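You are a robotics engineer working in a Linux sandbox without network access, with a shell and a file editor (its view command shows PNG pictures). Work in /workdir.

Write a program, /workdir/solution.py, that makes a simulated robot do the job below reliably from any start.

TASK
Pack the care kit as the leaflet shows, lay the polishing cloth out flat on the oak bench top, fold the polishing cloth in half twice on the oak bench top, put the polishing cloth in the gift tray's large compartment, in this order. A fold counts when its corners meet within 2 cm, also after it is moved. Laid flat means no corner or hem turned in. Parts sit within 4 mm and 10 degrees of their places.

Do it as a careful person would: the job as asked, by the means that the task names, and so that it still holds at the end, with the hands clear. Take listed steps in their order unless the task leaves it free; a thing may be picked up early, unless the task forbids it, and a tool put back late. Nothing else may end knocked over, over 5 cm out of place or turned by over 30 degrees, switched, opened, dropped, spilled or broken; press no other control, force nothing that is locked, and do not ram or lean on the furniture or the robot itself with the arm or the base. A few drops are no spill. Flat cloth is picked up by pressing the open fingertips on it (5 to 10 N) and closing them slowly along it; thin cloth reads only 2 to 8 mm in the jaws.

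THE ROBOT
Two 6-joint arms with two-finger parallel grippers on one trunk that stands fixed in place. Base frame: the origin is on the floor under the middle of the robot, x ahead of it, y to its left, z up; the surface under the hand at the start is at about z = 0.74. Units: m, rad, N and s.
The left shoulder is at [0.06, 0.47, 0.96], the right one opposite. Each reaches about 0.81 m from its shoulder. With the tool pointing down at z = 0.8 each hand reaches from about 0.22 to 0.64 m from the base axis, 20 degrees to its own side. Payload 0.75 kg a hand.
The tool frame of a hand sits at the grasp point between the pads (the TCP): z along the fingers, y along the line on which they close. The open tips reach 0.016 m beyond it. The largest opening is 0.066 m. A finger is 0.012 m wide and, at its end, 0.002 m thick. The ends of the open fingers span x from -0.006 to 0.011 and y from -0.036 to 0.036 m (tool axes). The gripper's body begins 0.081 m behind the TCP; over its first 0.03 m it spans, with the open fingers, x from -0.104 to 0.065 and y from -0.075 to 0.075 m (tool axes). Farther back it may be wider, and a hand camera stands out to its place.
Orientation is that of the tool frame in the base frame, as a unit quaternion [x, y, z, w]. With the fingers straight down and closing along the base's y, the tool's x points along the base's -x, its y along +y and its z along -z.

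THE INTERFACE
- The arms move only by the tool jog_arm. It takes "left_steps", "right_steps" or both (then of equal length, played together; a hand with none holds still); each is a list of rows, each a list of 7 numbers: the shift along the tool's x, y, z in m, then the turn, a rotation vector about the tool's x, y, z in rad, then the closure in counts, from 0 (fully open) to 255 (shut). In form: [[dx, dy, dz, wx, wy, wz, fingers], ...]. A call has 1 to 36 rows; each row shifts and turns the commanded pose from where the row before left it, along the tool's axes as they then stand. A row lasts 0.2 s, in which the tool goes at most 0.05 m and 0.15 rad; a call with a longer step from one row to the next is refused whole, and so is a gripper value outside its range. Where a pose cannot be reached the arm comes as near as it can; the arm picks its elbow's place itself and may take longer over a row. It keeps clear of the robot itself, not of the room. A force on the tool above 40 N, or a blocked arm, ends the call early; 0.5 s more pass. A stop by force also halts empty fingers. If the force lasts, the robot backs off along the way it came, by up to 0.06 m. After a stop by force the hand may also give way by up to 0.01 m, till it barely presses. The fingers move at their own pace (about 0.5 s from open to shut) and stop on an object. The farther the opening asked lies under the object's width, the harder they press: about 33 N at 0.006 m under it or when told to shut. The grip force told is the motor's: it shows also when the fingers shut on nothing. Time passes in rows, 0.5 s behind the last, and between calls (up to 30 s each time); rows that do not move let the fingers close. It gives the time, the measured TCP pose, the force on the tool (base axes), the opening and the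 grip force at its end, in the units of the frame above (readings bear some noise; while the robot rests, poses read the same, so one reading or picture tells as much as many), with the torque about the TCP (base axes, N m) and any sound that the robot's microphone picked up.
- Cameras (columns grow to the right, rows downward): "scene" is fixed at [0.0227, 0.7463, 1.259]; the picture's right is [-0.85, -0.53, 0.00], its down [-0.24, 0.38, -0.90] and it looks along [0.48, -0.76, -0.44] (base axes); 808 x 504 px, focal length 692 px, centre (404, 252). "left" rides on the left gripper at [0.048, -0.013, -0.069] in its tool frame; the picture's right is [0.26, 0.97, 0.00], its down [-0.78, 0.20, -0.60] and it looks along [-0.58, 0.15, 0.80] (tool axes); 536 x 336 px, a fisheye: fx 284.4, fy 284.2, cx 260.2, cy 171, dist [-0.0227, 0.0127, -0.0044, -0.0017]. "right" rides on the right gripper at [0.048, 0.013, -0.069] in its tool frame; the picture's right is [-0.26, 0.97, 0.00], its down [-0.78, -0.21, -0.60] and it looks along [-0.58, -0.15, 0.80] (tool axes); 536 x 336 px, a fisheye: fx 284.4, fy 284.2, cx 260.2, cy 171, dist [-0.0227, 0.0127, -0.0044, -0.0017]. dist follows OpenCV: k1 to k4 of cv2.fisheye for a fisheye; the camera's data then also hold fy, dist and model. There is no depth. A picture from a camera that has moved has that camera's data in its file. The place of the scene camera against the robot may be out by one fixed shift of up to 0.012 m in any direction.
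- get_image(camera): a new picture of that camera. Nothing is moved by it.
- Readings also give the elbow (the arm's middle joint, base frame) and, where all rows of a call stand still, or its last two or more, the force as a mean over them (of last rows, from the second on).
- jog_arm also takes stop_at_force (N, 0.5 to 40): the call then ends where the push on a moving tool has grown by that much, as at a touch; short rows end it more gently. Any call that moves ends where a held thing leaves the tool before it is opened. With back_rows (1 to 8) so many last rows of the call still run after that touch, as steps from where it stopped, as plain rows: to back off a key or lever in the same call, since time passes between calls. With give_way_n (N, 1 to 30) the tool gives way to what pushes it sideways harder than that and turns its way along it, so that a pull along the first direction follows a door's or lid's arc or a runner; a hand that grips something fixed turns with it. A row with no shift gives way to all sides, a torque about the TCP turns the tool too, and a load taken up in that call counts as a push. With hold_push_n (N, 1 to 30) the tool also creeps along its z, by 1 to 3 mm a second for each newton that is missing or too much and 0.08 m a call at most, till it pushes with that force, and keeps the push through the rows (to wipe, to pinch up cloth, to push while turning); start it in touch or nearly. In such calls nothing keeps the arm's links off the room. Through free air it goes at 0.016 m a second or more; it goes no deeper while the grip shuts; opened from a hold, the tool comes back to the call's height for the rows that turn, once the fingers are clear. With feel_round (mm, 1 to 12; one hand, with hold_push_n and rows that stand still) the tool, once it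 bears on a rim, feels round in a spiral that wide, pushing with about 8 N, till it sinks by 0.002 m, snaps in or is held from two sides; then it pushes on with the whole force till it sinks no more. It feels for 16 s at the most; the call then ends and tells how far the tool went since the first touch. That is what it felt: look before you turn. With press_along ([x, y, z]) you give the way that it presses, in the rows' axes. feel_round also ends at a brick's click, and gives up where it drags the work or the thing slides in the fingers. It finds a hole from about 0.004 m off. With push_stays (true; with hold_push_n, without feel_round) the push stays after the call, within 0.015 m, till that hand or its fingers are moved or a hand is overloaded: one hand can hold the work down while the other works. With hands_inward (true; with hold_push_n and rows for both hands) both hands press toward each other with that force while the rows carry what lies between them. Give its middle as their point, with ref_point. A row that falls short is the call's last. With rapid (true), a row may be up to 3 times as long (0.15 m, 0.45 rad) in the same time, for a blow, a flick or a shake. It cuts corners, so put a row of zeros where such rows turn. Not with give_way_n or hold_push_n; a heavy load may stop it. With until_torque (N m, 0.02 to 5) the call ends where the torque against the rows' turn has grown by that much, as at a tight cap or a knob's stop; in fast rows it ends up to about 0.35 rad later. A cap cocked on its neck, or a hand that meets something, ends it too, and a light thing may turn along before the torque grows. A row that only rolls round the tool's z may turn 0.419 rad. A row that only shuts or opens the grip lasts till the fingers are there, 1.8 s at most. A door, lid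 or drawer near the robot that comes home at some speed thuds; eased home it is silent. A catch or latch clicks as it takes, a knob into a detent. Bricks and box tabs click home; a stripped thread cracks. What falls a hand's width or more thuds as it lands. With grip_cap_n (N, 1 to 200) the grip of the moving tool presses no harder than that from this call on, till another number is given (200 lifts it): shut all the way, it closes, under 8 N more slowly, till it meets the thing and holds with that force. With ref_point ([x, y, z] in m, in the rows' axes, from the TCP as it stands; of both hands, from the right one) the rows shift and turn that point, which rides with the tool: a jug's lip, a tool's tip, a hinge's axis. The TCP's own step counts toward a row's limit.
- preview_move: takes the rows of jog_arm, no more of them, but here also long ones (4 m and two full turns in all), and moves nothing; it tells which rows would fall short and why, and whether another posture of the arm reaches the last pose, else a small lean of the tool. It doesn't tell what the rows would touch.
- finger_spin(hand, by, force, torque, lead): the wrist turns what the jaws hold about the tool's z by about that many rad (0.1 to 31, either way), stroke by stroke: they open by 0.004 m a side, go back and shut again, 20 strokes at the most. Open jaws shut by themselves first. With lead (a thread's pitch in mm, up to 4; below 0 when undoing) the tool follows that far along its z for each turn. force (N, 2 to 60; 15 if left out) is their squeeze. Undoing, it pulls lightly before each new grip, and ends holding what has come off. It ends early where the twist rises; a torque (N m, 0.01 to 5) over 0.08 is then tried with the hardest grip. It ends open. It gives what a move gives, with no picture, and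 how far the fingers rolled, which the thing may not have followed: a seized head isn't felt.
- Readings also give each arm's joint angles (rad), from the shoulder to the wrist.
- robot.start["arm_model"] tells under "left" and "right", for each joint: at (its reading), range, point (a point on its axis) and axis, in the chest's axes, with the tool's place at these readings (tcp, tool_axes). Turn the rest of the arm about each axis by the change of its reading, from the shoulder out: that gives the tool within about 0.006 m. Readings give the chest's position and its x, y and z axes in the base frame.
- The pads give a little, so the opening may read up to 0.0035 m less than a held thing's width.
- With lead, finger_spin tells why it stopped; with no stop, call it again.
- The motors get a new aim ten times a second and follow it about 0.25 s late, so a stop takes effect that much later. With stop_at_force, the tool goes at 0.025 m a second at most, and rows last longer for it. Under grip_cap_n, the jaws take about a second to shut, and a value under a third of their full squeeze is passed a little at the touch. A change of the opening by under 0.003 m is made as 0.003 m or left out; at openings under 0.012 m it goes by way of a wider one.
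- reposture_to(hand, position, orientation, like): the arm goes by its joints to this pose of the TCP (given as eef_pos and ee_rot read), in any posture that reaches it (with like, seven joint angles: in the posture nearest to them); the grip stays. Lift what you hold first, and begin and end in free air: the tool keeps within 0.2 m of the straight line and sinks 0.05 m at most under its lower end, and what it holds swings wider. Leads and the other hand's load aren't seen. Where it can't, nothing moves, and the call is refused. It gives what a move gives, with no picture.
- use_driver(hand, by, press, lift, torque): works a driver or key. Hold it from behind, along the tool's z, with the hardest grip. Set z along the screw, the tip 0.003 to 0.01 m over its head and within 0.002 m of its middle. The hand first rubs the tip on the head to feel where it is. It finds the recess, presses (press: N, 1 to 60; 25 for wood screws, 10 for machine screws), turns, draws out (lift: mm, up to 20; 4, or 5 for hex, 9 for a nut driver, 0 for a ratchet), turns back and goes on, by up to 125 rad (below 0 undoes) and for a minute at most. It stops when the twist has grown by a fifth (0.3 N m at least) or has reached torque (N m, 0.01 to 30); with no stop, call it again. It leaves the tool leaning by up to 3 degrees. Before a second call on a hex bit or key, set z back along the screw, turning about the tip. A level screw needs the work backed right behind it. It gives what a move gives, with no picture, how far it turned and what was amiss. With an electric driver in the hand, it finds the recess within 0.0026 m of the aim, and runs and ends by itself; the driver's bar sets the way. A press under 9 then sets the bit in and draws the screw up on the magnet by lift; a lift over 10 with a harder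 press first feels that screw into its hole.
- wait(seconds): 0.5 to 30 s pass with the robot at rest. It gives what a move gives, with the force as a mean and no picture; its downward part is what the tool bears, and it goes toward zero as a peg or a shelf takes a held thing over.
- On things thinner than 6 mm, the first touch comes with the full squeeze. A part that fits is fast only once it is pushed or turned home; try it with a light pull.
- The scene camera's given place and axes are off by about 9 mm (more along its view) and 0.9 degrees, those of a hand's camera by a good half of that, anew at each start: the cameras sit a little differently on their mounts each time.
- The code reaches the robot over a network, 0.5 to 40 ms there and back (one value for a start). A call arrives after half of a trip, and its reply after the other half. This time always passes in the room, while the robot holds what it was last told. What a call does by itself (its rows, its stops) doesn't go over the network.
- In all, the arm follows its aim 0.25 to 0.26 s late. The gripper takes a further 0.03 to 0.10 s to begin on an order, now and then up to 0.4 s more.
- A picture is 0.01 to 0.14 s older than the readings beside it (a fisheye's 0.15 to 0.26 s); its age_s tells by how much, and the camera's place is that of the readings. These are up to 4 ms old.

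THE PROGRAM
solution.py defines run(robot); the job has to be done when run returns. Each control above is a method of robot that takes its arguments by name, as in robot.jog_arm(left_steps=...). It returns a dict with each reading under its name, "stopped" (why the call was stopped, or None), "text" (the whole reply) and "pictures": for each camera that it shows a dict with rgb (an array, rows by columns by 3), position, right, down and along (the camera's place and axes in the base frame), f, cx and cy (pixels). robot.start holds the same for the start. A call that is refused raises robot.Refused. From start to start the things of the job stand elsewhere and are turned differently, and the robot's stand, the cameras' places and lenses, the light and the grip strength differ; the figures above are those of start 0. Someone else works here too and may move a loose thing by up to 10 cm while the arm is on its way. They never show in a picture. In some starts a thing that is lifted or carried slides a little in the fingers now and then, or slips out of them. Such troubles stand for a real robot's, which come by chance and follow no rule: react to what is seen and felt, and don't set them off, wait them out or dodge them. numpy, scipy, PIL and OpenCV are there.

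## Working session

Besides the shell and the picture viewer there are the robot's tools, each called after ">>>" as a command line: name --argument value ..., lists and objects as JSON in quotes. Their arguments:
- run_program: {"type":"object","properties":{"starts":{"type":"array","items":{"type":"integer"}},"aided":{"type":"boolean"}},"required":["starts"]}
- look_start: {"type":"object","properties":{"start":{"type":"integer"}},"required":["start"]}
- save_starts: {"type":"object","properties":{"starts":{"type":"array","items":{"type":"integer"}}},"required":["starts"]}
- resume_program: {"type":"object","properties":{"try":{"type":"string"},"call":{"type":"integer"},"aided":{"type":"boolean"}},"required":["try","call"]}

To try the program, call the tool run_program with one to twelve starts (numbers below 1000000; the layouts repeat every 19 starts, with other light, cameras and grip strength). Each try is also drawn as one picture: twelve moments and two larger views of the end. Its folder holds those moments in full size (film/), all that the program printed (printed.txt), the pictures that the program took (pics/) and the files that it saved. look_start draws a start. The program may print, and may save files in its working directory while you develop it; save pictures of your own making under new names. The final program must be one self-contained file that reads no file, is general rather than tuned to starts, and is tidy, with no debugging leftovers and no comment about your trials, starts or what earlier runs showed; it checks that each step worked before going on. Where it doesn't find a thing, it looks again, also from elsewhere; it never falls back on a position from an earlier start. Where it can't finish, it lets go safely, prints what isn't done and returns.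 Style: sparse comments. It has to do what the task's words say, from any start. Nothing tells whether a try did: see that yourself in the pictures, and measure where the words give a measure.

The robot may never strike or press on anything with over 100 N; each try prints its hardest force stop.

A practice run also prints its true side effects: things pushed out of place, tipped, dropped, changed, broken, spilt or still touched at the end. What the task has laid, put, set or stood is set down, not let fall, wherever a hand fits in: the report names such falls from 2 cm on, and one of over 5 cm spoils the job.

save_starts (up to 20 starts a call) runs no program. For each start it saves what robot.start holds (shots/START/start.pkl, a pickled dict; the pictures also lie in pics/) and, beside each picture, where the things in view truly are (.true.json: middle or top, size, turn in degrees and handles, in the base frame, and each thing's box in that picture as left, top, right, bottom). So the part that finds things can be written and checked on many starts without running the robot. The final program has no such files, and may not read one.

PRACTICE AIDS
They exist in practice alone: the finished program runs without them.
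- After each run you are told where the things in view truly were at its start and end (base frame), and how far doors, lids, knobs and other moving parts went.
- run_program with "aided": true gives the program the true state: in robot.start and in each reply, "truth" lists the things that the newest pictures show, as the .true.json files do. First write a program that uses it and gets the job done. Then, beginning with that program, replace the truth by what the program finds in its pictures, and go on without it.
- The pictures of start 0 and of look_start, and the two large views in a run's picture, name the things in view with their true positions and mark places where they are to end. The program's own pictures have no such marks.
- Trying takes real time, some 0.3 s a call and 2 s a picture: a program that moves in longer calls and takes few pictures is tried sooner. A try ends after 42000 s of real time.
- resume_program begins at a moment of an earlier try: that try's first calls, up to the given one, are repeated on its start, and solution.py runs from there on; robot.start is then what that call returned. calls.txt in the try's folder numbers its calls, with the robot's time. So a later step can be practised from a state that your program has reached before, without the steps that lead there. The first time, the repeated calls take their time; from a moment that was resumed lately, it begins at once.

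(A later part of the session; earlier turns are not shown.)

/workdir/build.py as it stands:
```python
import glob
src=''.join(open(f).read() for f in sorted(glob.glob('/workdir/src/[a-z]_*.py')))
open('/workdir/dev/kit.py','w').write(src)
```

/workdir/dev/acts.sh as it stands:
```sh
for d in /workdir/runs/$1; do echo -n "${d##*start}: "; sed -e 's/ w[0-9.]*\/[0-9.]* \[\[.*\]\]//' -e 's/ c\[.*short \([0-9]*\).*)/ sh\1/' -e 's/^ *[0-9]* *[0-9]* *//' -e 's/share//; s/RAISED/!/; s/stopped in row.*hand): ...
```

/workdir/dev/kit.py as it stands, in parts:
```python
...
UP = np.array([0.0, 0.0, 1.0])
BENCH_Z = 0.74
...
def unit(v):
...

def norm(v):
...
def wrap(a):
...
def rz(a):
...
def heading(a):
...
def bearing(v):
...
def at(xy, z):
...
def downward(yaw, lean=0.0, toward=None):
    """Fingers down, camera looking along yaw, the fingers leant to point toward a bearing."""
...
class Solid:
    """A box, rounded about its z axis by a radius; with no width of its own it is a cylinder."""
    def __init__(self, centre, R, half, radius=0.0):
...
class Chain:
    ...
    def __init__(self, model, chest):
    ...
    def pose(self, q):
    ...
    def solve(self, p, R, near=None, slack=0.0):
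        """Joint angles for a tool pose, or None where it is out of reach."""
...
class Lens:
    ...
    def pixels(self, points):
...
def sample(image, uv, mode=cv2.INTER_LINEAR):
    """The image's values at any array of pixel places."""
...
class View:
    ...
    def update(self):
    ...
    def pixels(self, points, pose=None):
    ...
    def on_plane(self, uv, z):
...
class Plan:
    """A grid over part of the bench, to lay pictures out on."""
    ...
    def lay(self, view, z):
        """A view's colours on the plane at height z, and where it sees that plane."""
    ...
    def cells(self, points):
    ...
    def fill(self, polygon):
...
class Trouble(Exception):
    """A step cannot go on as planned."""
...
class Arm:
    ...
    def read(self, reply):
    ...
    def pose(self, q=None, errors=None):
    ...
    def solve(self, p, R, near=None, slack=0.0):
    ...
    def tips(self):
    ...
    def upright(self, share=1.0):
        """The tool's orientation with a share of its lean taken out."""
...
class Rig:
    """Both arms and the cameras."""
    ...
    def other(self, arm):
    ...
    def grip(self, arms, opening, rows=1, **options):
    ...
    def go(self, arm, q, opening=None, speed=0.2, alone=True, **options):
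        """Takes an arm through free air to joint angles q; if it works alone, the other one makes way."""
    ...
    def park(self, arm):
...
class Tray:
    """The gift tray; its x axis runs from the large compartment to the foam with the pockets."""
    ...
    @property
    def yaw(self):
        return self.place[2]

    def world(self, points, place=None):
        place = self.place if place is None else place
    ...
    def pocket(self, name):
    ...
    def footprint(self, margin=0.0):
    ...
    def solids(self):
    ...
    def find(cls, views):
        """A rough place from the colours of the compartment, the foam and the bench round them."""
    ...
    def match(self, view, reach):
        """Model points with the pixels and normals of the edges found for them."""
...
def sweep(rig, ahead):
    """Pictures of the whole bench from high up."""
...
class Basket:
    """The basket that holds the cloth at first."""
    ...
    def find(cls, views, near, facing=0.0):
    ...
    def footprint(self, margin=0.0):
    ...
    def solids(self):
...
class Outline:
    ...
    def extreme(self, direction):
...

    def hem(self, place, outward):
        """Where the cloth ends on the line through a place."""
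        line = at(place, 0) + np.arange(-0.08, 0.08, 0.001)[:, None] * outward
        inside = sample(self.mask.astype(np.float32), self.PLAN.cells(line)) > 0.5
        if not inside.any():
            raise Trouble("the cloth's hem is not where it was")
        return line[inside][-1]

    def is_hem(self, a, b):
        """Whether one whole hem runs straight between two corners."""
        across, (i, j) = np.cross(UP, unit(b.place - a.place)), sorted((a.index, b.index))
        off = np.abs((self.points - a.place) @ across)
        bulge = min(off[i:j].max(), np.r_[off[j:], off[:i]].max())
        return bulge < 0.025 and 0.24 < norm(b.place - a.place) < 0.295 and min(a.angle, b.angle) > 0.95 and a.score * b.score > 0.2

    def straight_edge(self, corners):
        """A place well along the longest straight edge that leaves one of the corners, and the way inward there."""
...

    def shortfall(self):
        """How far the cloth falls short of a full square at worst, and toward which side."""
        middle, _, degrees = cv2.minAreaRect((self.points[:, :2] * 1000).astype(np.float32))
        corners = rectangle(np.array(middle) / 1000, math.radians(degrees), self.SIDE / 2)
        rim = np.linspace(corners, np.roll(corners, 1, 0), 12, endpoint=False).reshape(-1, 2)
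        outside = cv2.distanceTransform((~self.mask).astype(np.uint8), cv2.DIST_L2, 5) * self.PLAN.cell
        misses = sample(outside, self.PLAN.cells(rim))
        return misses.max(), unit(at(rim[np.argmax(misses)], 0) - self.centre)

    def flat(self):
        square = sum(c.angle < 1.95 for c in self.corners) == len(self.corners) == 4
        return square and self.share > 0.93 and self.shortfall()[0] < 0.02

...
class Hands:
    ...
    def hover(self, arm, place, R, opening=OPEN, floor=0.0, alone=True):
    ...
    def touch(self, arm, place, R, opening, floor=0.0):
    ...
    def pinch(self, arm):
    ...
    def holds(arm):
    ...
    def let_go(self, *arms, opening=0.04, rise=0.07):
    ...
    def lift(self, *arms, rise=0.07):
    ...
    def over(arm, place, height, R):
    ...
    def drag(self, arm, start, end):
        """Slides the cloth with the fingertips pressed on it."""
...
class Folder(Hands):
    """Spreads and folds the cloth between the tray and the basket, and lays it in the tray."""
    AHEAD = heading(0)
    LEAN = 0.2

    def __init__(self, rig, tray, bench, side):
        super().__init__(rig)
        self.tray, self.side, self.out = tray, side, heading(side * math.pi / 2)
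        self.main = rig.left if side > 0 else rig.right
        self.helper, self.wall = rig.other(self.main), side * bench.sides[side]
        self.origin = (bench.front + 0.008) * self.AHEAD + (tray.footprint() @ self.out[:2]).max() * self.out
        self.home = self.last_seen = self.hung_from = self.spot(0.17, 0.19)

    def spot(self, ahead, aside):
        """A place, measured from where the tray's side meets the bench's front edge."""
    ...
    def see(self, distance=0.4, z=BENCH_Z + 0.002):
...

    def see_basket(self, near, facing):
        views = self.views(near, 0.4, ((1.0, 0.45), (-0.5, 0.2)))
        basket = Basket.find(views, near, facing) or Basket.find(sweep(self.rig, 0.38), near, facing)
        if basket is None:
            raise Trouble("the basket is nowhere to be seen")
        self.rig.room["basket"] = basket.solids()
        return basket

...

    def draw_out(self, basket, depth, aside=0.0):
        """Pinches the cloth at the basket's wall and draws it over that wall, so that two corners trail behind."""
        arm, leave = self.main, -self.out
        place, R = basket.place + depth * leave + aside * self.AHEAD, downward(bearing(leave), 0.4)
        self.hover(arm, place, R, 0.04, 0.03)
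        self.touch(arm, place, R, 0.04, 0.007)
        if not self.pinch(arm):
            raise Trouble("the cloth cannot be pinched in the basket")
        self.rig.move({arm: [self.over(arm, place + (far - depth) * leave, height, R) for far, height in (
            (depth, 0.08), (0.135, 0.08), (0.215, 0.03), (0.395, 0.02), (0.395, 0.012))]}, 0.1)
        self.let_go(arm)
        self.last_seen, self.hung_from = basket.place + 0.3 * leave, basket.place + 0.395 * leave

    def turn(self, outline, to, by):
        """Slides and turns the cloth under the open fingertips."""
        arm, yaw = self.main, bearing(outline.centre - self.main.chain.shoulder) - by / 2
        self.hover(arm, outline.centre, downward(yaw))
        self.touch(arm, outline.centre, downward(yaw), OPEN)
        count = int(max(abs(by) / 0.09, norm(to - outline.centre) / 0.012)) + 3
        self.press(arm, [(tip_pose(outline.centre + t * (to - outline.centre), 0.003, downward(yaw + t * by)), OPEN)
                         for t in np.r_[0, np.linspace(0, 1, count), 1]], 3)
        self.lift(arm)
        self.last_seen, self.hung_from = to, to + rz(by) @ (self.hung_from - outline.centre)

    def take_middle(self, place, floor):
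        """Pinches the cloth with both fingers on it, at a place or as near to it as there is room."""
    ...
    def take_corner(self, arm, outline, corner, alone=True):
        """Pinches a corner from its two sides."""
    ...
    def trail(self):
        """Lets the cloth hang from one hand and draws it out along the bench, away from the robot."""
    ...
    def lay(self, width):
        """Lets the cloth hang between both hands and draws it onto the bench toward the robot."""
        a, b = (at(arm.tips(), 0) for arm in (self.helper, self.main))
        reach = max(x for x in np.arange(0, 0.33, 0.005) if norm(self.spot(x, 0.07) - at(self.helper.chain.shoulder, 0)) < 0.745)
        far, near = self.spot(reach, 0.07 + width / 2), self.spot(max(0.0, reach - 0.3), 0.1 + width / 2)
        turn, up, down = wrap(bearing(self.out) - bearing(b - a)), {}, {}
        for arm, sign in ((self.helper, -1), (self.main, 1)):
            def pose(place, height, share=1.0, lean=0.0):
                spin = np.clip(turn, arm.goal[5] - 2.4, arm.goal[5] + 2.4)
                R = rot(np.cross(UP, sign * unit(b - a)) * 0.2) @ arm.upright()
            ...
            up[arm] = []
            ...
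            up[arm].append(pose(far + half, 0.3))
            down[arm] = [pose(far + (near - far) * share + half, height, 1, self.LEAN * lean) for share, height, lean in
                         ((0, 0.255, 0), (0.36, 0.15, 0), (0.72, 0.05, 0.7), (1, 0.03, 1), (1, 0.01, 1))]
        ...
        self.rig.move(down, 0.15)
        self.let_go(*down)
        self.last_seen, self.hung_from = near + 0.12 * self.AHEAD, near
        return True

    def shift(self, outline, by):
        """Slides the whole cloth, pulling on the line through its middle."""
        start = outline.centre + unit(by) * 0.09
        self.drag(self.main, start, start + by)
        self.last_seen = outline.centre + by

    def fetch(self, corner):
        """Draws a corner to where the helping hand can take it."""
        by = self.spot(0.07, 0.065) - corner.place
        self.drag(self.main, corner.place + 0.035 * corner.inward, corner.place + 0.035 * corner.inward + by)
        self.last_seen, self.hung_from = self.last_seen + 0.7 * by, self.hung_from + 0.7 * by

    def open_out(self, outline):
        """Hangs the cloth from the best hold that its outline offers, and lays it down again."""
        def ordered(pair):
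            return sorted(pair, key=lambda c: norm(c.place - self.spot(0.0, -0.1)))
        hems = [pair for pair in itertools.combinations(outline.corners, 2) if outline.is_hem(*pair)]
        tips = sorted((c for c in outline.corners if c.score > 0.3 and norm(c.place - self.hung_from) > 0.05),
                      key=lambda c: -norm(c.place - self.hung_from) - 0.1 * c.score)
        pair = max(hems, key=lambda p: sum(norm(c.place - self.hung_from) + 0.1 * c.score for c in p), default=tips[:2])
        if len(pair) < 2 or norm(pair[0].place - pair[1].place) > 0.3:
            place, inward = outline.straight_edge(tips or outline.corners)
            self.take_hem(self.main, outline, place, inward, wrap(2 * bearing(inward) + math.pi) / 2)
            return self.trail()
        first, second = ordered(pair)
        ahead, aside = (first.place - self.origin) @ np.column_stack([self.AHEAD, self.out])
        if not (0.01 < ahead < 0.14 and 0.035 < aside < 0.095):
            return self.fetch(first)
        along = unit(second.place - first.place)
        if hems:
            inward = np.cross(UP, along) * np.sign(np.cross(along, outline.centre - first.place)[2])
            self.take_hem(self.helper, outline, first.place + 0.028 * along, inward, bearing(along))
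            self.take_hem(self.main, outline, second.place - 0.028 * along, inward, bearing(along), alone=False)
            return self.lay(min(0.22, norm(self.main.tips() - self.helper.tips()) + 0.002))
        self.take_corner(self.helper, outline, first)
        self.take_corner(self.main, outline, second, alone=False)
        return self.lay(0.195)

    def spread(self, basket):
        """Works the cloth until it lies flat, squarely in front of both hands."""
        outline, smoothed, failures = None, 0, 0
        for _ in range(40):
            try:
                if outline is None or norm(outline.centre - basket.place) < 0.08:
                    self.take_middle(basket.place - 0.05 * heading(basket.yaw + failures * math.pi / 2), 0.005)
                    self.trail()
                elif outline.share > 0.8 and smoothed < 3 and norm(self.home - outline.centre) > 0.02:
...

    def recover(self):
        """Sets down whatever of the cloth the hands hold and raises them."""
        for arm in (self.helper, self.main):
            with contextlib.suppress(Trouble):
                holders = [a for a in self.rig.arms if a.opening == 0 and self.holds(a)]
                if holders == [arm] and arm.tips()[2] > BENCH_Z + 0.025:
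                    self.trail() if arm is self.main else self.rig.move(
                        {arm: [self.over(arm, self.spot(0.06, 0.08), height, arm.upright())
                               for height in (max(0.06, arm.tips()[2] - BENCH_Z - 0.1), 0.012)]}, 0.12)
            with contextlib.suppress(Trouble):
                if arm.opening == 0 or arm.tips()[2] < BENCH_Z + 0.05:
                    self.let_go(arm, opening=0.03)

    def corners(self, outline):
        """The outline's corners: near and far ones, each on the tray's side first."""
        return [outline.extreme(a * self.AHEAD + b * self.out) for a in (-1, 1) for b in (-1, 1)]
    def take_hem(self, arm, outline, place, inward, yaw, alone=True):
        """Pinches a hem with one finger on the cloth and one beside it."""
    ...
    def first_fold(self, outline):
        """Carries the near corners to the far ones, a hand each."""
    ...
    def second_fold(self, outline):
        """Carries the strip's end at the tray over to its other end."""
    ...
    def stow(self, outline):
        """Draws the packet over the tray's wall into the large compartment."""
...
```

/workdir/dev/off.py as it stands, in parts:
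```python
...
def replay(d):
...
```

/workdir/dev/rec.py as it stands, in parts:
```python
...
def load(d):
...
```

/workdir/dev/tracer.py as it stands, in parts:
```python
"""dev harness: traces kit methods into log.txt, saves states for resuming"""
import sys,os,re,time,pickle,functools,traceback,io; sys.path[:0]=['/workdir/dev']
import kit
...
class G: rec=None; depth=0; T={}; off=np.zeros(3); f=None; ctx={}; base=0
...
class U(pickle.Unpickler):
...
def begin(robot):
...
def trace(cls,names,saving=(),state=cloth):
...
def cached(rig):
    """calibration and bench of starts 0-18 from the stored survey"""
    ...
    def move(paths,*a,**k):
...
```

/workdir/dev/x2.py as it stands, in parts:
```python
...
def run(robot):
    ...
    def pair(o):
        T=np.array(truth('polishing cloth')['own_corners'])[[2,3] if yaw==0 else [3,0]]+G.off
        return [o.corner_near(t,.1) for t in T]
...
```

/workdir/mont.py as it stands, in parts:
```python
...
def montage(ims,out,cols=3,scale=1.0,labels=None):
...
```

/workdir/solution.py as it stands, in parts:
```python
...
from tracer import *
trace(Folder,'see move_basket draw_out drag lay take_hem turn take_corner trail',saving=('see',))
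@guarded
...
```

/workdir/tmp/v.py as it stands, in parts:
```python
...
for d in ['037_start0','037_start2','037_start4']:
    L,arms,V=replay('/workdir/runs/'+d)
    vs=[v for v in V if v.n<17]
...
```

View /workdir/tmp/m.png

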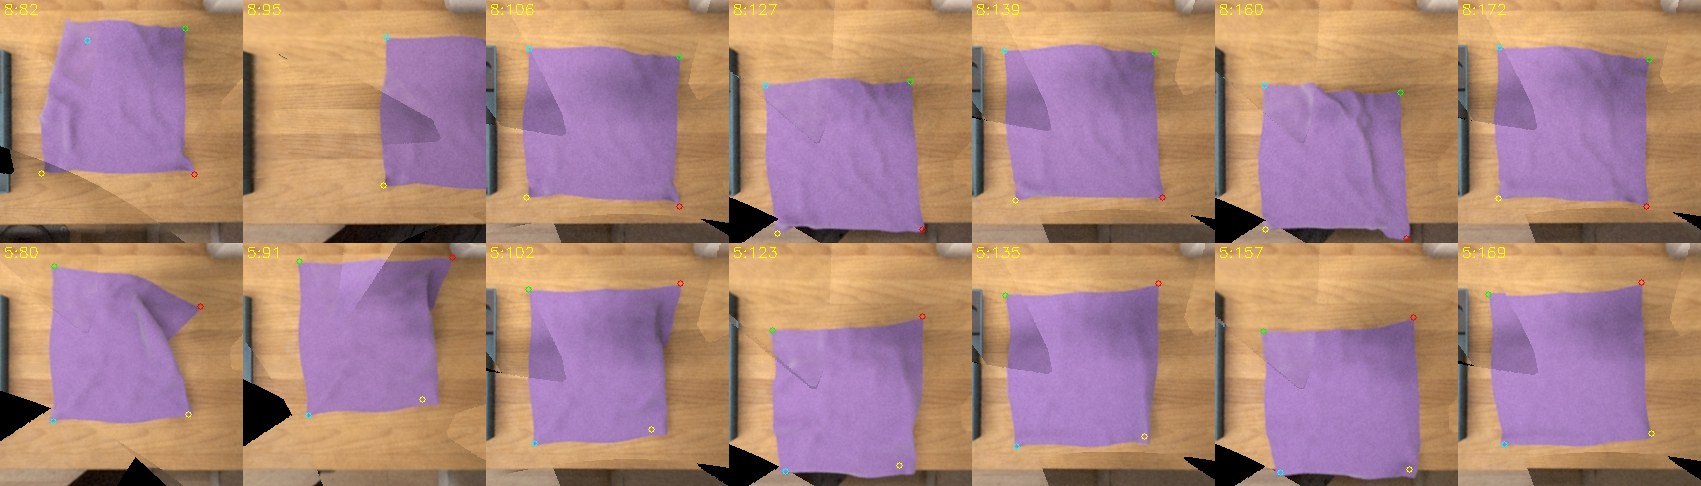

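```bash
cd /workdir
cat > tmp/e.py <<'E'
import sys; sys.path[:0]=['/workdir/dev']; from ed import *
fn('l','fetch','')
fn('l','draw_out','''
    def draw_out(self):
        """Pinches the cloth at the basket's wall and draws it over that wall, so that two corners trail behind."""
        arm, leave = self.main, -self.out
        self.move_basket(Basket(self.spot(0.19, 0.49), 0.0))
        middle, R = self.basket.place, downward(bearing(leave), 0.4)
        for depth in (0.06, 0.05, 0.04):
            self.hover(arm, middle + depth * leave, R, 0.04, 0.03)
            self.touch(arm, middle + depth * leave, R, 0.04, 0.007)
            if self.pinch(arm):
                self.last_seen, self.hung_from = middle + 0.3 * leave, middle + 0.395 * leave
                self.rig.move({arm: [self.over(arm, middle + far * leave, height, R) for far, height in (
                    (depth, 0.08), (0.135, 0.08), (0.215, 0.03), (0.395, 0.02), (0.395, 0.012))]}, 0.1)
                return self.let_go(arm)
            self.let_go(arm, rise=0.09)
        raise Trouble("the cloth cannot be pinched in the basket")
''')
s=open(path('l')).read()
a=s.index('    def see_basket'); b=s.index('    def draw_out')
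s=s[:a]+'''    def see_basket(self):
        near, facing = self.basket.place, self.basket.yaw
        views = self.views(near, 0.4, ((1.0, 0.45), (-0.5, 0.2)))
        basket = Basket.find(views, near, facing) or Basket.find(sweep(self.rig, 0.38), near, facing)
        if basket is None:
            raise Trouble("the basket is nowhere to be seen")
        self.basket, self.rig.room["basket"] = basket, basket.solids()
        return basket

    def move_basket(self, goal):
        """Slides the basket by its near wall; turns it where there is room."""
        def hold(place, yaw):
            return self.over(arm, place - Basket.RIM.mean() * heading(yaw), 0.035, downward(yaw - self.side * math.pi / 2))
        arm = self.main
        for _ in range(5):
            basket = self.see_basket()
            if norm(basket.place - goal.place) < 0.015 and abs(basket.yaw - goal.yaw) < 0.12:
                return
            p, R = hold(basket.place, basket.yaw)
            self.rig.go(arm, arm.solve(p - 0.06 * R[:, 2], R), 0.03)
            self.rig.move({arm: [(p, R)]}, 0.08)
            self.rig.grip([arm], 0.0, 4)
            if self.holds(arm):
                path = []
                for t in np.linspace(0, 1, 7)[1:]:
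                    step = Basket(basket.place + t * (goal.place - basket.place), basket.yaw + t * (goal.yaw - basket.yaw))
                    excess = (step.footprint() @ self.out[:2]).max() + 0.012 - self.wall
                    path.append(hold(step.place - (t < 1) * max(0.0, excess) * self.out, step.yaw))
                with contextlib.suppress(Stopped):
                    self.rig.move({arm: path}, 0.08)
                yaw = bearing(-arm.pose()[1][:, 0]) + self.side * math.pi / 2
                self.basket = Basket(at(arm.tips(), 0) + Basket.RIM.mean() * heading(yaw), yaw)
                self.rig.room["basket"] = self.basket.solids()
            self.rig.grip([arm], 0.024, 3)
            self.lift(arm, rise=0.06)
        raise Trouble("the basket cannot be moved")

'''+s[b:]
open(path('l'),'w').write(s)
sub('l',"def __init__(self, rig, tray, bench, side):","def __init__(self, rig, tray, bench, basket, side):")
sub('l',"self.tray, self.side, self.out = tray, side,","self.tray, self.basket, self.side, self.out = tray, basket, side,")
sub('l',"self.home = self.last_seen = self.hung_from = self.spot(0.17, 0.19)","self.home = self.last_seen = self.spot(0.165, 0.19)\n        self.hung_from = None")
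sub('l',"""        self.last_seen, self.hung_from = to, to + rz(by) @ (self.hung_from - outline.centre)
""","""        self.last_seen = to
        if self.hung_from is not None:
            self.hung_from = to + rz(by) @ (self.hung_from - outline.centre)
""")
sub('l',"""        self.last_seen, self.hung_from = near + 0.12 * self.AHEAD, near
        return True
""","""        self.last_seen, self.hung_from = near + 0.12 * self.AHEAD, None
""")
sub('l',"self.LEAN * lean","0.2 * lean"); sub('l',"    LEAN = 0.2\n","")
fn('l','shift','''
    def shift(self, outline, by):
        """Slides the whole cloth, pulling on the line through its middle."""
        lead = max(0.0, (outline.hem(outline.centre + 0.07 * unit(by), unit(by)) - outline.centre) @ unit(by) - 0.04)
        self.drag(self.main, outline.centre + lead * unit(by), outline.centre + lead * unit(by) + by)
        self.last_seen = outline.centre + by
        if self.hung_from is not None:
            self.hung_from = self.hung_from + by

    def unroll(self, outline):
        """Draws the cloth along the bench and back, which rolls out what is tucked under it."""
        if outline.shortfall()[1] @ self.AHEAD > 0.8:
            self.shift(outline, (self.spot(0.36, 0) - outline.extreme(self.AHEAD)) @ self.AHEAD * self.AHEAD + 0.01 * self.out)
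        else:
            self.shift(outline, self.spot(0.18, 0.42) - outline.centre)
        outline = self.see()
        self.shift(outline, self.home - outline.centre)

    def grips(self, outline):
        """The two corners, the helping hand's first, that most likely end one hem; None if there are no such."""
        def whole(pair):
            near = unit(pair[0].place + pair[1].place - 2 * outline.centre) @ -self.AHEAD
            return 0.02 * near - abs(norm(pair[0].place - pair[1].place) - 0.275) - 0.03 * sum(abs(c.angle - 1.5) for c in pair)
        if self.hung_from is None:
            pair = max((p for p in itertools.combinations(outline.corners, 2) if outline.is_hem(*p)), key=whole, default=[])
        else:
            pair = sorted((c for c in outline.corners if c.score > 0.3 and norm(c.place - self.hung_from) > 0.17),
                          key=lambda c: -norm(c.place - self.hung_from) - 0.05 * c.score)[:2]
        if len(pair) < 2 or norm(pair[0].place - pair[1].place) > 0.295:
            return None
        body = outline.centre if self.hung_from is None else self.hung_from
        return pair[::-1] if np.cross(pair[1].place - pair[0].place, body - pair[0].place)[2] * self.side > 0 else pair
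''')
fn('l','open_out','''
    def open_out(self, outline):
        """Hangs the cloth from the best hold that its outline offers, and lays it down again."""
        for _ in range(4):
            pair = self.grips(outline)
            if pair is None:
                break
            first, second = pair
            ahead, aside = (first.place - self.origin) @ np.column_stack([self.AHEAD, self.out])
            by = wrap(bearing(self.out + 0.25 * self.AHEAD) - bearing(second.place - first.place))
            if 0.015 < ahead < 0.11 and 0.02 < aside < 0.08 and abs(by) < 0.45:
                return self.lay(self.take_pair(outline, first, second))
            by *= abs(by) > 0.35
            to = self.spot(0.055, 0.05) + rz(by) @ (outline.centre - first.place)
            reach = (to + (outline.points - outline.centre) @ rz(by).T - self.origin) @ self.AHEAD
            self.turn(outline, to + max(0.0, -reach.min()) * self.AHEAD, 1.1 * by)
            outline = self.see()
        place, inward = outline.straight_edge([c for c in outline.corners if c.score > 0.3] or outline.corners)
        self.take_hem(self.main, outline, place, inward, wrap(2 * bearing(inward) + math.pi) / 2)
        return self.trail()

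    def take_pair(self, outline, first, second):
        """Takes two corners, by the hem between them if that lies free; gives how far apart the hands may go."""
        along, length = unit(second.place - first.place), norm(second.place - first.place)
        inward = np.cross(along, UP) * self.side
        places = first.place + 0.035 * along, second.place - 0.035 * along
        if length < 0.17 or not all(outline.covers(place + depth * inward) for place in places for depth in (0.02, 0.05)):
            self.take_corner(self.helper, outline, first)
            self.take_corner(self.main, outline, second, alone=False)
            return 0.2
        self.take_hem(self.helper, outline, places[0], inward, bearing(along))
        self.take_hem(self.main, outline, places[1], inward, bearing(along), alone=False)
        return min(0.205, max(0.175, length - 0.04))
''')
fn('l','spread','''
    def spread(self):
        """Works the cloth until it lies flat, squarely in front of both hands."""
        parked, unrolled, failures = Basket(self.spot(0.47, 0.45), 0.0), 0.0, 0
        for _ in range(40):
            outline = self.see()
            try:
                if outline.covers(self.basket.place) or outline.mask[outline.PLAN.fill(self.basket.footprint())].mean() > 0.5:
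                    self.draw_out()
                elif failures % 3 == 2 or outline.mask[outline.PLAN.fill(self.basket.footprint())].mean() > 0.02:
                    self.take_middle((outline.extreme(heading(failures)) + outline.centre) / 2, 0.0)
                    self.trail()
                elif norm(self.basket.place - parked.place) > 0.05:
                    self.move_basket(parked)
                elif (outline.extreme(-self.AHEAD) - self.origin) @ self.AHEAD < -0.004:
                    self.shift(outline, self.home + 0.015 * self.AHEAD - outline.centre)
                elif outline.flat():
                    if norm(self.home - outline.centre) < 0.015 and abs(outline.yaw()) < 0.1:
                        return outline
                    self.turn(outline, self.home, -outline.yaw())
                elif outline.share > max(0.65, unrolled + 0.03):
                    unrolled = outline.share
                    self.unroll(outline)
                else:
                    unrolled = 0.0
                    self.open_out(outline)
                failures = 0
            except Trouble:
                failures += 1
                self.recover()
        raise Trouble("the cloth does not lie flat")
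''')
sub('k','''    def hem(self, place, outward):''','''    def covers(self, place):
        return sample(self.mask.astype(np.float32), self.PLAN.cells(place)) > 0.5

    def hem(self, place, outward):''')
sub('k',"inside = sample(self.mask.astype(np.float32), self.PLAN.cells(line)) > 0.5","inside = self.covers(line)")
sub('k','''    def shortfall(self):''','''    def yaw(self):
        return wrap(4 * math.radians(cv2.minAreaRect((self.points[:, :2] * 1000).astype(np.float32))[2])) / 4

    def shortfall(self):''')
sub('k',"self.share > 0.93 and self.shortfall()[0] < 0.02","self.share > 0.915 and self.shortfall()[0] < 0.02")
sub('k',"0.24 < norm(b.place - a.place) < 0.295","0.22 < norm(b.place - a.place) < 0.295")
fn('l','recover','''
    def recover(self):
        """Sets down whatever of the cloth the hands hold and raises them."""
        for arm in (self.helper, self.main):
            with contextlib.suppress(Trouble):
                holders = [a for a in self.rig.arms if a.opening == 0 and self.holds(a)]
                if holders == [arm] and arm.tips()[2] > BENCH_Z + 0.025:
                    self.rig.park(self.rig.other(arm))
                    self.trail() if arm is self.main else self.rig.move(
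                        {arm: [self.over(arm, self.spot(0.13, 0.09), height, arm.upright())
                               for height in (max(0.06, arm.tips()[2] - BENCH_Z - 0.05), 0.012)]}, 0.12)
            with contextlib.suppress(Trouble):
                if arm.opening == 0 or arm.tips()[2] < BENCH_Z + 0.05:
                    self.let_go(arm, opening=0.03)
''')
E
python3 tmp/e.py; python3 build.py
cat > dev/x_cloth.py <<'E'
import sys; sys.path[:0]=['/workdir/dev']
from tracer import *
trace(Folder,'see move_basket draw_out take_middle trail lay turn shift take_corner open_out spread recover take_hem first_fold second_fold take_spine stow',saving=('see',))
@guarded
def run(robot):
    rig=Rig(begin(robot)); tray,bench,basket=cached(rig)
    rig.room['parts']=[Solid(tray.pocket(n)+UP*h/2,np.eye(3),(0,0,h/2),rad) for n,rad,h in zip(Tray.POCKETS,(.01,.022,.015,.025,.01),(.064,.048,.076,.046,.064))]
    f=Folder(rig,tray,bench,basket,-1); G.ctx=dict(f=f,home=basket,quiet=('basket',))
    f.last_seen=basket.place
    f.first_fold(f.spread())
    f.second_fold(f.see(.3))
    f.stow(f.see(.25))
    f.see(.25)
    f.move_basket(basket)
E
cp dev/x_cloth.py solution.py
```

```text
(no output)
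```

>>> run_program --starts '[0,6,11,12]' --aided true

```text
start 0: the program ran to its end; ended at 292 s after 134 calls; force stops 0; side effects: care basket was pushed out of place; care cloth is still touched; picture: runs/045_start0/film.png
truly, at the start (base frame, m): silver dip jar middle [0.445, 0.251, 0.772], turned 136.0 degrees; gem wash bottle middle [0.594, 0.18, 0.755], turned -173.0 degrees; rouge stick middle [0.316, 0.266, 0.78], turned 77.0 degrees; polish stick middle [0.387, 0.24, 0.78], turned 2.0 degrees; buffing block middle [0.367, 0.295, 0.771], turned 167.0 degrees; polishing cloth middle [0.572, -0.428, 0.759], its own corners [[0.676, -0.353, 0.781], [0.496, -0.334, 0.745], [0.464, -0.491, 0.745], [0.646, -0.5, 0.747]], 40% lying open; oak bench top top [0.645, 0.085, 0.74], turned -90.0 degrees; gift tray's large compartment top [0.396, 0.085, 0.745], turned -90.0 degrees; care goods board middle [0.44, 0.265, 0.744], turned -90.0 degrees; gift tray middle [0.43, 0.085, 0.753], turned -90.0 degrees; care kit leaflet middle [0.77, 0.198, 0.873], turned -87.0 degrees
truly, at the end (base frame, m): silver dip jar middle [0.445, 0.251, 0.772], turned 136.0 degrees; gem wash bottle middle [0.594, 0.18, 0.755], turned -173.0 degrees; rouge stick middle [0.316, 0.266, 0.78], turned 77.0 degrees; polish stick middle [0.387, 0.24, 0.78], turned 2.0 degrees; buffing block middle [0.367, 0.295, 0.771], turned 167.0 degrees; polishing cloth middle [0.365, -0.247, 0.797], its own corners [[0.485, -0.388, 0.741], [0.471, -0.114, 0.741], [0.289, -0.115, 0.881], [0.316, -0.375, 0.901]], 63% lying open; oak bench top top [0.645, 0.085, 0.74], turned -90.0 degrees; gift tray's large compartment top [0.396, 0.085, 0.745], turned -90.0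 degrees; gift tray middle [0.43, 0.085, 0.753], turned -90.0 degrees

start 6: the program ran to its end; ended at 1837 s after 834 calls; force stops 3, the hardest at 40 N; side effects: care basket was pushed out of place; picture: runs/045_start6/film.png
truly, at the start (base frame, m): silver dip jar middle [0.398, 0.268, 0.772], turned -91.0 degrees; gem wash bottle middle [0.582, 0.235, 0.757], turned -102.0 degrees; rouge stick middle [0.452, 0.318, 0.772], turned 114.0 degrees; polish stick middle [0.323, 0.208, 0.768], turned 129.0 degrees; buffing block middle [0.283, 0.32, 0.768], turned -52.0 degrees; polishing cloth middle [0.525, -0.379, 0.759], its own corners [[0.608, -0.282, 0.781], [0.429, -0.306, 0.745], [0.435, -0.466, 0.745], [0.614, -0.431, 0.747]], 40% lying open; oak bench top top [0.595, 0.085, 0.74], turned -90.0 degrees; gift tray's large compartment top [0.346, 0.085, 0.745], turned -90.0 degrees; gift tray middle [0.38, 0.085, 0.753], turned -90.0 degrees; care goods board middle [0.394, 0.268, 0.744], turned -91.0 degrees; care kit leaflet middle [0.736, 0.131, 0.873], turned -79.0 degrees; small basket middle [0.522, -0.378, 0.77], turned -88.0 degrees
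truly, at the end (base frame, m): silver dip jar middle [0.397, 0.269, 0.772], turned -91.0 degrees; gem wash bottle middle [0.582, 0.234, 0.756], turned -101.0 degrees; rouge stick middle [0.452, 0.318, 0.772], turned 114.0 degrees; polish stick middle [0.323, 0.207, 0.766], turned 130.0 degrees; buffing block middle [0.282, 0.321, 0.768], turned -52.0 degrees; polishing cloth middle [0.35, -0.204, 0.744], its own corners [[0.186, -0.303, 0.752], [0.244, -0.065, 0.744], [0.503, -0.103, 0.757], [0.443, -0.34, 0.741]], 91% lying open; oak bench top top [0.595, 0.085, 0.74], turned -90.0 degrees; gift tray middle [0.381, 0.082, 0.753], turned -89.0 degrees; care goods board middle [0.394, 0.269, 0.744], turned -91.0 degrees

start 11: the program ran to its end; ended at 1825 s after 861 calls; force stops 0; side effects: care basket was pushed out of place; picture: runs/045_start11/film.png
truly, at the start (base frame, m): silver dip jar middle [0.448, 0.317, 0.768], turned -91.0 degrees; gem wash bottle middle [0.508, 0.237, 0.786], turned 137.0 degrees; rouge stick middle [0.498, 0.298, 0.78], turned -154.0 degrees; polish stick middle [0.386, 0.204, 0.771], turned -105.0 degrees; buffing block middle [0.285, 0.256, 0.768], turned -104.0 degrees; polishing cloth middle [0.662, -0.487, 0.759], its own corners [[0.778, -0.434, 0.781], [0.604, -0.381, 0.745], [0.543, -0.529, 0.745], [0.72, -0.572, 0.747]], 41% lying open; oak bench top top [0.645, 0.085, 0.74], turned -90.0 degrees; gift tray's large compartment top [0.395, 0.085, 0.745], turned -90.0 degrees; care goods board middle [0.448, 0.265, 0.744], turned -88.0 degrees; gift tray middle [0.43, 0.085, 0.753], turned -90.0 degrees
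truly, at the end (base frame, m): silver dip jar middle [0.448, 0.317, 0.768], turned -91.0 degrees; gem wash bottle middle [0.508, 0.237, 0.786], turned 137.0 degrees; rouge stick middle [0.498, 0.298, 0.78], turned -154.0 degrees; polish stick middle [0.385, 0.198, 0.766], turned -102.0 degrees; buffing block middle [0.285, 0.256, 0.768], turned -103.0 degrees; polishing cloth middle [0.422, -0.222, 0.743], its own corners [[0.287, -0.367, 0.741], [0.49, -0.319, 0.741], [0.551, -0.094, 0.756], [0.289, -0.1, 0.741]], 92% lying open; oak bench top top [0.645, 0.085, 0.74], turned -90.0 degrees; gift tray's large compartment top [0.397, 0.072, 0.745], turned -87.0 degrees; gift tray middle [0.431, 0.074, 0.753], turned -87.0 degrees; care goods board middle [0.448, 0.265, 0.744], turned -88.0 degrees; teal t-shirt middle [0.627, 0.631, 0.766], its own corners (two of the hem, then the upper outer ends) [[0.604, 0.686, 0.746], [0.65, 0.66, 0.742], [0.593, 0.621, 0.741], [0.773, 0.632, 0.747]], the middle of its top edge [0.665, 0.591, 0.742], 20% lying open

start 12: the program ran to its end; ended at 771 s after 377 calls; force stops 0; side effects: none; picture: runs/045_start12/film.png
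truly, at the start (base frame, m): silver dip jar middle [0.455, 0.251, 0.772], turned -118.0 degrees; gem wash bottle middle [0.636, 0.231, 0.755], turned -93.0 degrees; rouge stick middle [0.391, 0.206, 0.769], turned 108.0 degrees; polish stick middle [0.277, 0.283, 0.772], turned 47.0 degrees; buffing block middle [0.34, 0.315, 0.768], turned -17.0 degrees; polishing cloth middle [0.513, -0.402, 0.759], its own corners [[0.621, -0.333, 0.781], [0.442, -0.305, 0.745], [0.402, -0.459, 0.745], [0.583, -0.478, 0.747]], 41% lying open; oak bench top top [0.645, 0.085, 0.74], turned -90.0 degrees; gift tray's large compartment top [0.396, 0.085, 0.745], turned -90.0 degrees; care goods board middle [0.44, 0.265, 0.744], turned -90.0 degrees; gift tray middle [0.43, 0.085, 0.753], turned -90.0 degrees; small basket middle [0.51, -0.4, 0.77], turned -105.0 degrees
truly, at the end (base frame, m): silver dip jar middle [0.455, 0.251, 0.772], turned -118.0 degrees; gem wash bottle middle [0.636, 0.231, 0.755], turned -93.0 degrees; rouge stick middle [0.391, 0.215, 0.776], turned 104.0 degrees; polish stick middle [0.277, 0.283, 0.772], turned 47.0 degrees; buffing block middle [0.34, 0.316, 0.768], turned -17.0 degrees; polishing cloth middle [0.407, 0.098, 0.752], its own corners [[0.476, 0.055, 0.775], [0.476, 0.041, 0.746], [0.45, 0.041, 0.75], [0.414, 0.041, 0.753]], 23% lying open; oak bench top top [0.645, 0.085, 0.74], turned -90.0 degrees; gift tray's large compartment top [0.391, 0.099, 0.745], turned -93.0 degrees; small basket middle [0.509, -0.399, 0.77], turned -104.0 degrees; care goods board middle [0.44, 0.265, 0.744], turned -90.0 degrees; gift tray middle [0.426, 0.097, 0.753], turned -93.0 degrees
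```

```bash
cd /workdir; sh dev/acts.sh '045_*' | cut -c1-1500
```

```text
0: see@0 0.45 sh74 0.40;move_basket@7 0.41;draw_out@7 0.42;see@26 0.39 sh123 0.42;move_basket@32 0.42;see@44 0.39 sh125 0.42;turn@50 0.44;see@55 0.41 sh123 0.44;take_hem@61 left 0.42;take_hem@67 right 0.41;lay@72 0.87;see@76 0.82 sh33 0.87;shift@85 0.92;see@90 0.87 sh22 0.92;shift@96 0.97;see@101 0.92 sh13 0.97;shift@109 0.99;see@114 0.92 sh12 0.99;spread@0 0.92 sh12 0.99;take_hem@120 left 0.96;take_hem@126 right 0.92;first_fold@120 ! Trouble('a pose is out of reach');EXC Trouble('a pose is out of reach') [('run', 10), ('first_fold', 150;
11: see@0 0.42 sh75 0.41;move_basket@5 0.41;draw_out@5 0.49;see@24 0.46 sh114 0.49;move_basket@30 0.49;see@42 0.46 sh114 0.49;turn@48 0.51;see@53 0.48 sh137 0.51;take_hem@59 right 0.49;trail@64 0.43;see@69 0.39 sh109 0.43;turn@75 0.37;see@80 0.34 sh115 0.37;take_corner@86 left 0.35;take_corner@92 ! Trouble("the cloth's corner cannot be pinched");open_out@75 ! Trouble("the cloth's corner cannot be pinched");recover@114 0.31;see@118 0.29 sh125 0.31;take_hem@125 right 0.29;trail@130 0.32;see@135 0.30 sh114 0.32;take_hem@141 right 0.30;trail@146 0.26;see@151 0.23 sh135 0.26;take_hem@157 right 0.24;trail@162 0.44;see@167 0.42 sh141 0.44;turn@173 0.40;see@178 0.38 sh115 0.40;turn@184 0.49;see@189 0.46 sh135 0.49;turn@195 0.39;see@200 0.37 sh121 0.39;take_corner@206 left 0.39;take_corner@212 ! Trouble("the cloth's corner cannot be pinched");open_out@173 ! Trouble("the cloth's corner cannot be pinched");recover@235 0.29;see@239 0.26 sh134 0.29;turn@246 0.30;see@251 0.27 sh122 0.30;take_hem@257 ! Trouble('the hand has no room at the cloth');open_out@246 ! Trouble('the hand has no room at the cloth');recover@257 0.30;see@257 0.27 sh123 0.30;take_middle@263 0.28;trail@267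 0.21;see@272 0.18 sh129 0.21;take_hem@278 right 0.20;trail@283 0.37;see@288 0.33 sh113 0.37;turn@294 0.40;see@299 0.36 sh107 0.40;take_corner@305 left 0.38;take_corner@311 ! Trouble("the cloth's corner cannot be pinched");open_out@294 ! Trouble("the cloth's corner cannot be pinched");recover@334 0.32;see@338 0.28 sh131
12: see@0 0.44 sh80 0.41;move_basket@7 0.42;draw_out@7 0.48;see@28 0.44 sh118 0.48;move_basket@34 0.48;see@48 0.44 sh118 0.48;turn@54 0.49;see@59 0.47 sh107 0.49;take_hem@65 right 0.48;trail@70 0.43;see@75 0.39 sh104 0.43;turn@81 0.46;see@86 0.44 sh89 0.46;take_corner@92 left 0.42;take_corner@98 ! Trouble("the cloth's corner cannot be pinched");open_out@81 ! Trouble("the cloth's corner cannot be pinched");recover@122 0.33;see@126 0.30 sh120 0.33;near right tray -1;turn@133 0.34;see@138 0.32 sh136 0.34;take_corner@144 left 0.33;take_corner@150 ! Trouble("the cloth's corner cannot be pinched");open_out@133 ! Trouble("the cloth's corner cannot be pinched");recover@172 0.30;see@176 0.28 sh125 0.30;take_middle@183 0.30;trail@187 0.42;see@192 0.39 sh138 0.42;turn@198 0.40;see@203 0.38 sh131 0.40;take_hem@209 ! Trouble('the cloth has moved');open_out@198 ! Trouble('the cloth has moved');recover@211 0.40;see@211 0.38 sh132 0.40;take_hem@217 ! Trouble('the cloth has moved');open_out@217 ! Trouble('the cloth has moved');recover@219 0.40;see@219 0.38 sh133 0.40;take_middle@225 0.39;trail@229 0.31;see@234 0.28 sh133 0.31;turn@240 0.31;see@245 0.29 sh133 0.31;take_corner@251 left 0.30;take_corner@257 right 0.29;lay@263 0.80;see@267 0.76 sh49 0.80;shift@274 0.91;see@279 0.86 sh26 0.91;shift@285 0.96;see@290 0.90 sh20 0.96;shift@298 0.96;see@303 0.92 sh15 0.96;spread@0 0.92 sh15 0.96;take_hem@309 left 0.92;take_hem@315 right 0.89;first_fold@309 0.46;see@326 0.43 sh85 0.46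;take_hem@333 right
6: see@0 0.45 sh75 0.40;move_basket@7 0.41;draw_out@7 0.52;see@26 0.48 sh126 0.52;move_basket@32 0.52;see@44 0.48 sh126 0.52;turn@50 0.53;see@55 0.49 sh117 0.53;take_hem@61 right 0.52;trail@66 0.56;see@71 0.51 sh82 0.56;turn@77 0.53;see@82 0.50 sh106 0.53;take_hem@88 left 0.52;take_hem@94 right 0.49;stopped the force on the tool passed its limit at 40 N (the readings ;lay@100 ! Stopped(' the force on the tool passed its limit at 40 N (th;open_out@77 ! Stopped(' the force on the tool passed its limit at 40 N;trail@105 0.46;recover@102 0.46;see@110 0.42 sh162 0.46;turn@116 0.46;see@121 0.42 sh141 0.46;take_hem@127 left 0.45;take_hem@133 right 0.44;stopped the force on the tool passed its limit at 40 N (the readings ;lay@139 ! Stopped(' the force on the tool passed its limit at 40 N (th;open_out@116 ! Stopped(' the force on the tool passed its limit at 40 ;recover@141 0.77;see@145 0.72 sh58 0.77;take_middle@152 0.72;trail@156 0.41;see@161 0.36 sh117 0.41;turn@167 0.36;see@172 0.34 sh119 0.36;take_hem@178 ! Trouble('the hand has no room at the cloth');open_out@167 ! Trouble('the hand has no room at the cloth');recover@178 0.36;see@178 0.33 sh123 0.36;take_hem@184 ! Trouble('the hand has no room at the cloth');open_out@184 ! Trouble('the hand has no room at the cloth');recover@184 0.36;see@184 0.34 sh124 0.36;take_middle@190 0.33;trail@194 0.34;see@199 0.29 sh120 0.34;take_hem@205 right 0.32;trail@210 0.42;see@215 0.39 sh109 0.42;take_hem@221 right 0.41;trail@226 0.42;see@231 0.38
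```

```bash
cd /workdir && cat runs/045_*/log.txt | grep -v "open_out" | grep -o "[a-z_]*@[0-9]* RAISED.*\|near .*\|arms apart" | sed 's/@[0-9]*//; s/ -\?[0-9]*$//' | cut -c1-80 | sort | uniq -c | sort -rn; for k in 6 11; do grep -E "lay@|shift@" runs/045_start$k/log.txt | grep -v RAISED | awk '{printf "%s=%s ",$3,$NF}'; echo; done; tail -9 runs/045_start12/log.txt | cut -c1-220; cat > dev/sees.py <<'E'
"""sees.py cols run:first:count ... : plan views of the cloth at each see"""
from off import *
import re,tracer
ims=[];lab=[]; cols=int(sys.argv[1]); W=1500
for spec in sys.argv[2:]:
  pat,a,n=spec.split(':'); a=list(map(int,a.split(','))); n=int(n)
  for d in sorted(glob.glob('/workdir/runs/'+pat.replace('_','_start'))):
    L,arms,V=replay(d)
    ctx=tracer.U(open(sorted(glob.glob(d+'/state*.pkl'),key=len)[-1],'rb')).load(); off=ctx[1]; f=ctx[0]['f']
    for x in f.rig.arms: arms[x.side].errors=x.errors
    plan=Plan(f.spot(-.04,.42)[:2],f.spot(.4,-.02)[:2],.44*cols/W)
    M=[m for m in (re.match(r'\s*(\d+)\s+\d+\s+see@(\d+)',l) for l in open(d+'/log.txt')) if m]
    for m in [m for x in a for m in [m for m in M if int(m.group(2))>=x][:n]]:
            vs=[v for v in V if int(m.group(2))<v.n<=int(m.group(1))]; im=np.zeros(plan.shape+(3,))
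            if not vs: continue
            for v in vs+[vs[min(1,len(vs)-1)]]:
                v.update(); c,s=plan.lay(v,.742); im[s]=c[s]
            im=(255*(im.clip(0,230)/230)**.8)[...,::-1].astype(np.uint8).copy()
            for t in v.truth or []:
                if t['name']=='polishing cloth':
                    for i,p in enumerate(t['own_corners']): cv2.circle(im,tuple(plan.cells(v.on_plane(v.pixels(p+off),.742)).astype(int).tolist()),3,[(0,0,255),(0,255,0),(255,255,0),(0,255,255)][i],1)
            for x,y,s in re.findall(r'\((\d+),(-?\d+) a\S+ s(\S+)\)',m.string):
                if float(s)>.3: cv2.drawMarker(im,tuple(plan.cells(np.array([int(x),int(y)])/1000).astype(int).tolist()),(0,0,0),cv2.MARKER_CROSS,5)
            ims.append(np.ascontiguousarray(im.transpose(1,0,2)[::-1,::-1])); lab.append(d.split('start')[1]+':'+m.group(2))
montage(ims,'/workdir/tmp/m.png',cols,1,lab)
E
python3 dev/sees.py 6 045_0:44:3 045_6:44:6 045_11:42:4 045_11:200:1 045_11:299:1 045_12:48:6 045_12:203:1 045_12:245:2
```

```text
      7 take_hem RAISED Trouble('the hand has no room at the cloth')
      7 take_corner RAISED Trouble("the cloth's corner cannot be pinched")
      3 take_hem RAISED Trouble('the cloth has moved')
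      3 near right trunk
      2 take_corner RAISED Trouble('the cloth has moved')
      2 take_corner RAISED Trouble('a pose is out of reach')
      2 spread RAISED Trouble('the cloth does not lie flat')
      2 lay RAISED Stopped('stopped in row 18 (left hand): the force on the tool passed 
      1 take_hem RAISED Trouble('a pose is out of reach')
      1 near right tray
      1 lay RAISED Stopped('stopped in row 3 (right hand): the force on the tool passed 
      1 first_fold RAISED Trouble('a pose is out of reach')
lay@347=0.36 lay@711=0.81 shift@722=0.91 shift@733=0.92 shift@744=0.91 shift@753=0.92 shift@789=0.93 shift@802=0.92 shift@811=0.93 
lay@538=0.68 shift@551=0.74 shift@562=0.75 shift@573=0.79 shift@584=0.77 shift@595=0.80 lay@628=0.91 shift@641=0.90 shift@652=0.92 shift@663=0.91 lay@685=0.89 shift@698=0.91 shift@709=0.93 shift@720=0.92 lay@753=0.88 shift@766=0.92 shift@777=0.93 shift@788=0.91 lay@821=0.90 shift@834=0.93 shift@845=0.92 shift@856=0.92 
 326  672  first_fold@309   w40.2/40.2 [[490,-84,1],[463,-357,1],[430,-351,8],[427,-100,18]] 0.46
 333  684  see@326  share 0.43 c[411, -219] short 85 (343,-358 a1.4 s1.0) (366,-77 a1.6 s1.0) (487,-85 a1.3 s1.0) (462,-355 a1.5 s1.0) w40.2/66.0 [[490,-84,1],[463,-357,1],[430,-351,8],[427,-100,18]] 0.46
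 338  698   take_hem@333 right  w40.2/6.7 [[486,-70,1],[465,-338,1],[430,-331,6],[427,-94,20]] 0.44
 343  707  second_fold@333   w40.2/40.6 [[461,-327,42],[465,-339,1],[440,-335,5],[405,-331,8]] 0.23
 349  715  see@343  share 0.22 c[408, -269] short 110 (343,-333 a1.6 s0.9) (353,-201 a1.5 s1.0) (475,-205 a1.6 s1.0) (466,-337 a1.5 s0.2) w40.2/65.6 [[461,-327,42],[465,-339,1],[440,-335,5],[405,-331,8]] 0.23
 354  724   take_spine@349  [999, -46, 0] w40.2/6.5 [[466,-304,44],[469,-333,1],[445,-327,6],[411,-321,8]] 0.22
 357  732  stow@349   w40.2/29.8 [[480,58,35],[480,44,6],[454,44,10],[418,44,13]] 0.23
 363  742  see@357  share 0.24 c[412, 98] short 111 (359,22 a1.6 s0.9) (335,160 a1.5 s0.5) (465,178 a1.2 s1.0) (508,50 a1.3 s1.0) w40.2/65.8 [[480,58,35],[480,44,6],[454,44,10],[418,44,13]] 0.23
 377  770  move_basket@363   w40.2/66.0 [[480,58,35],[480,44,6],[454,44,10],[418,44,13]] 0.23
```

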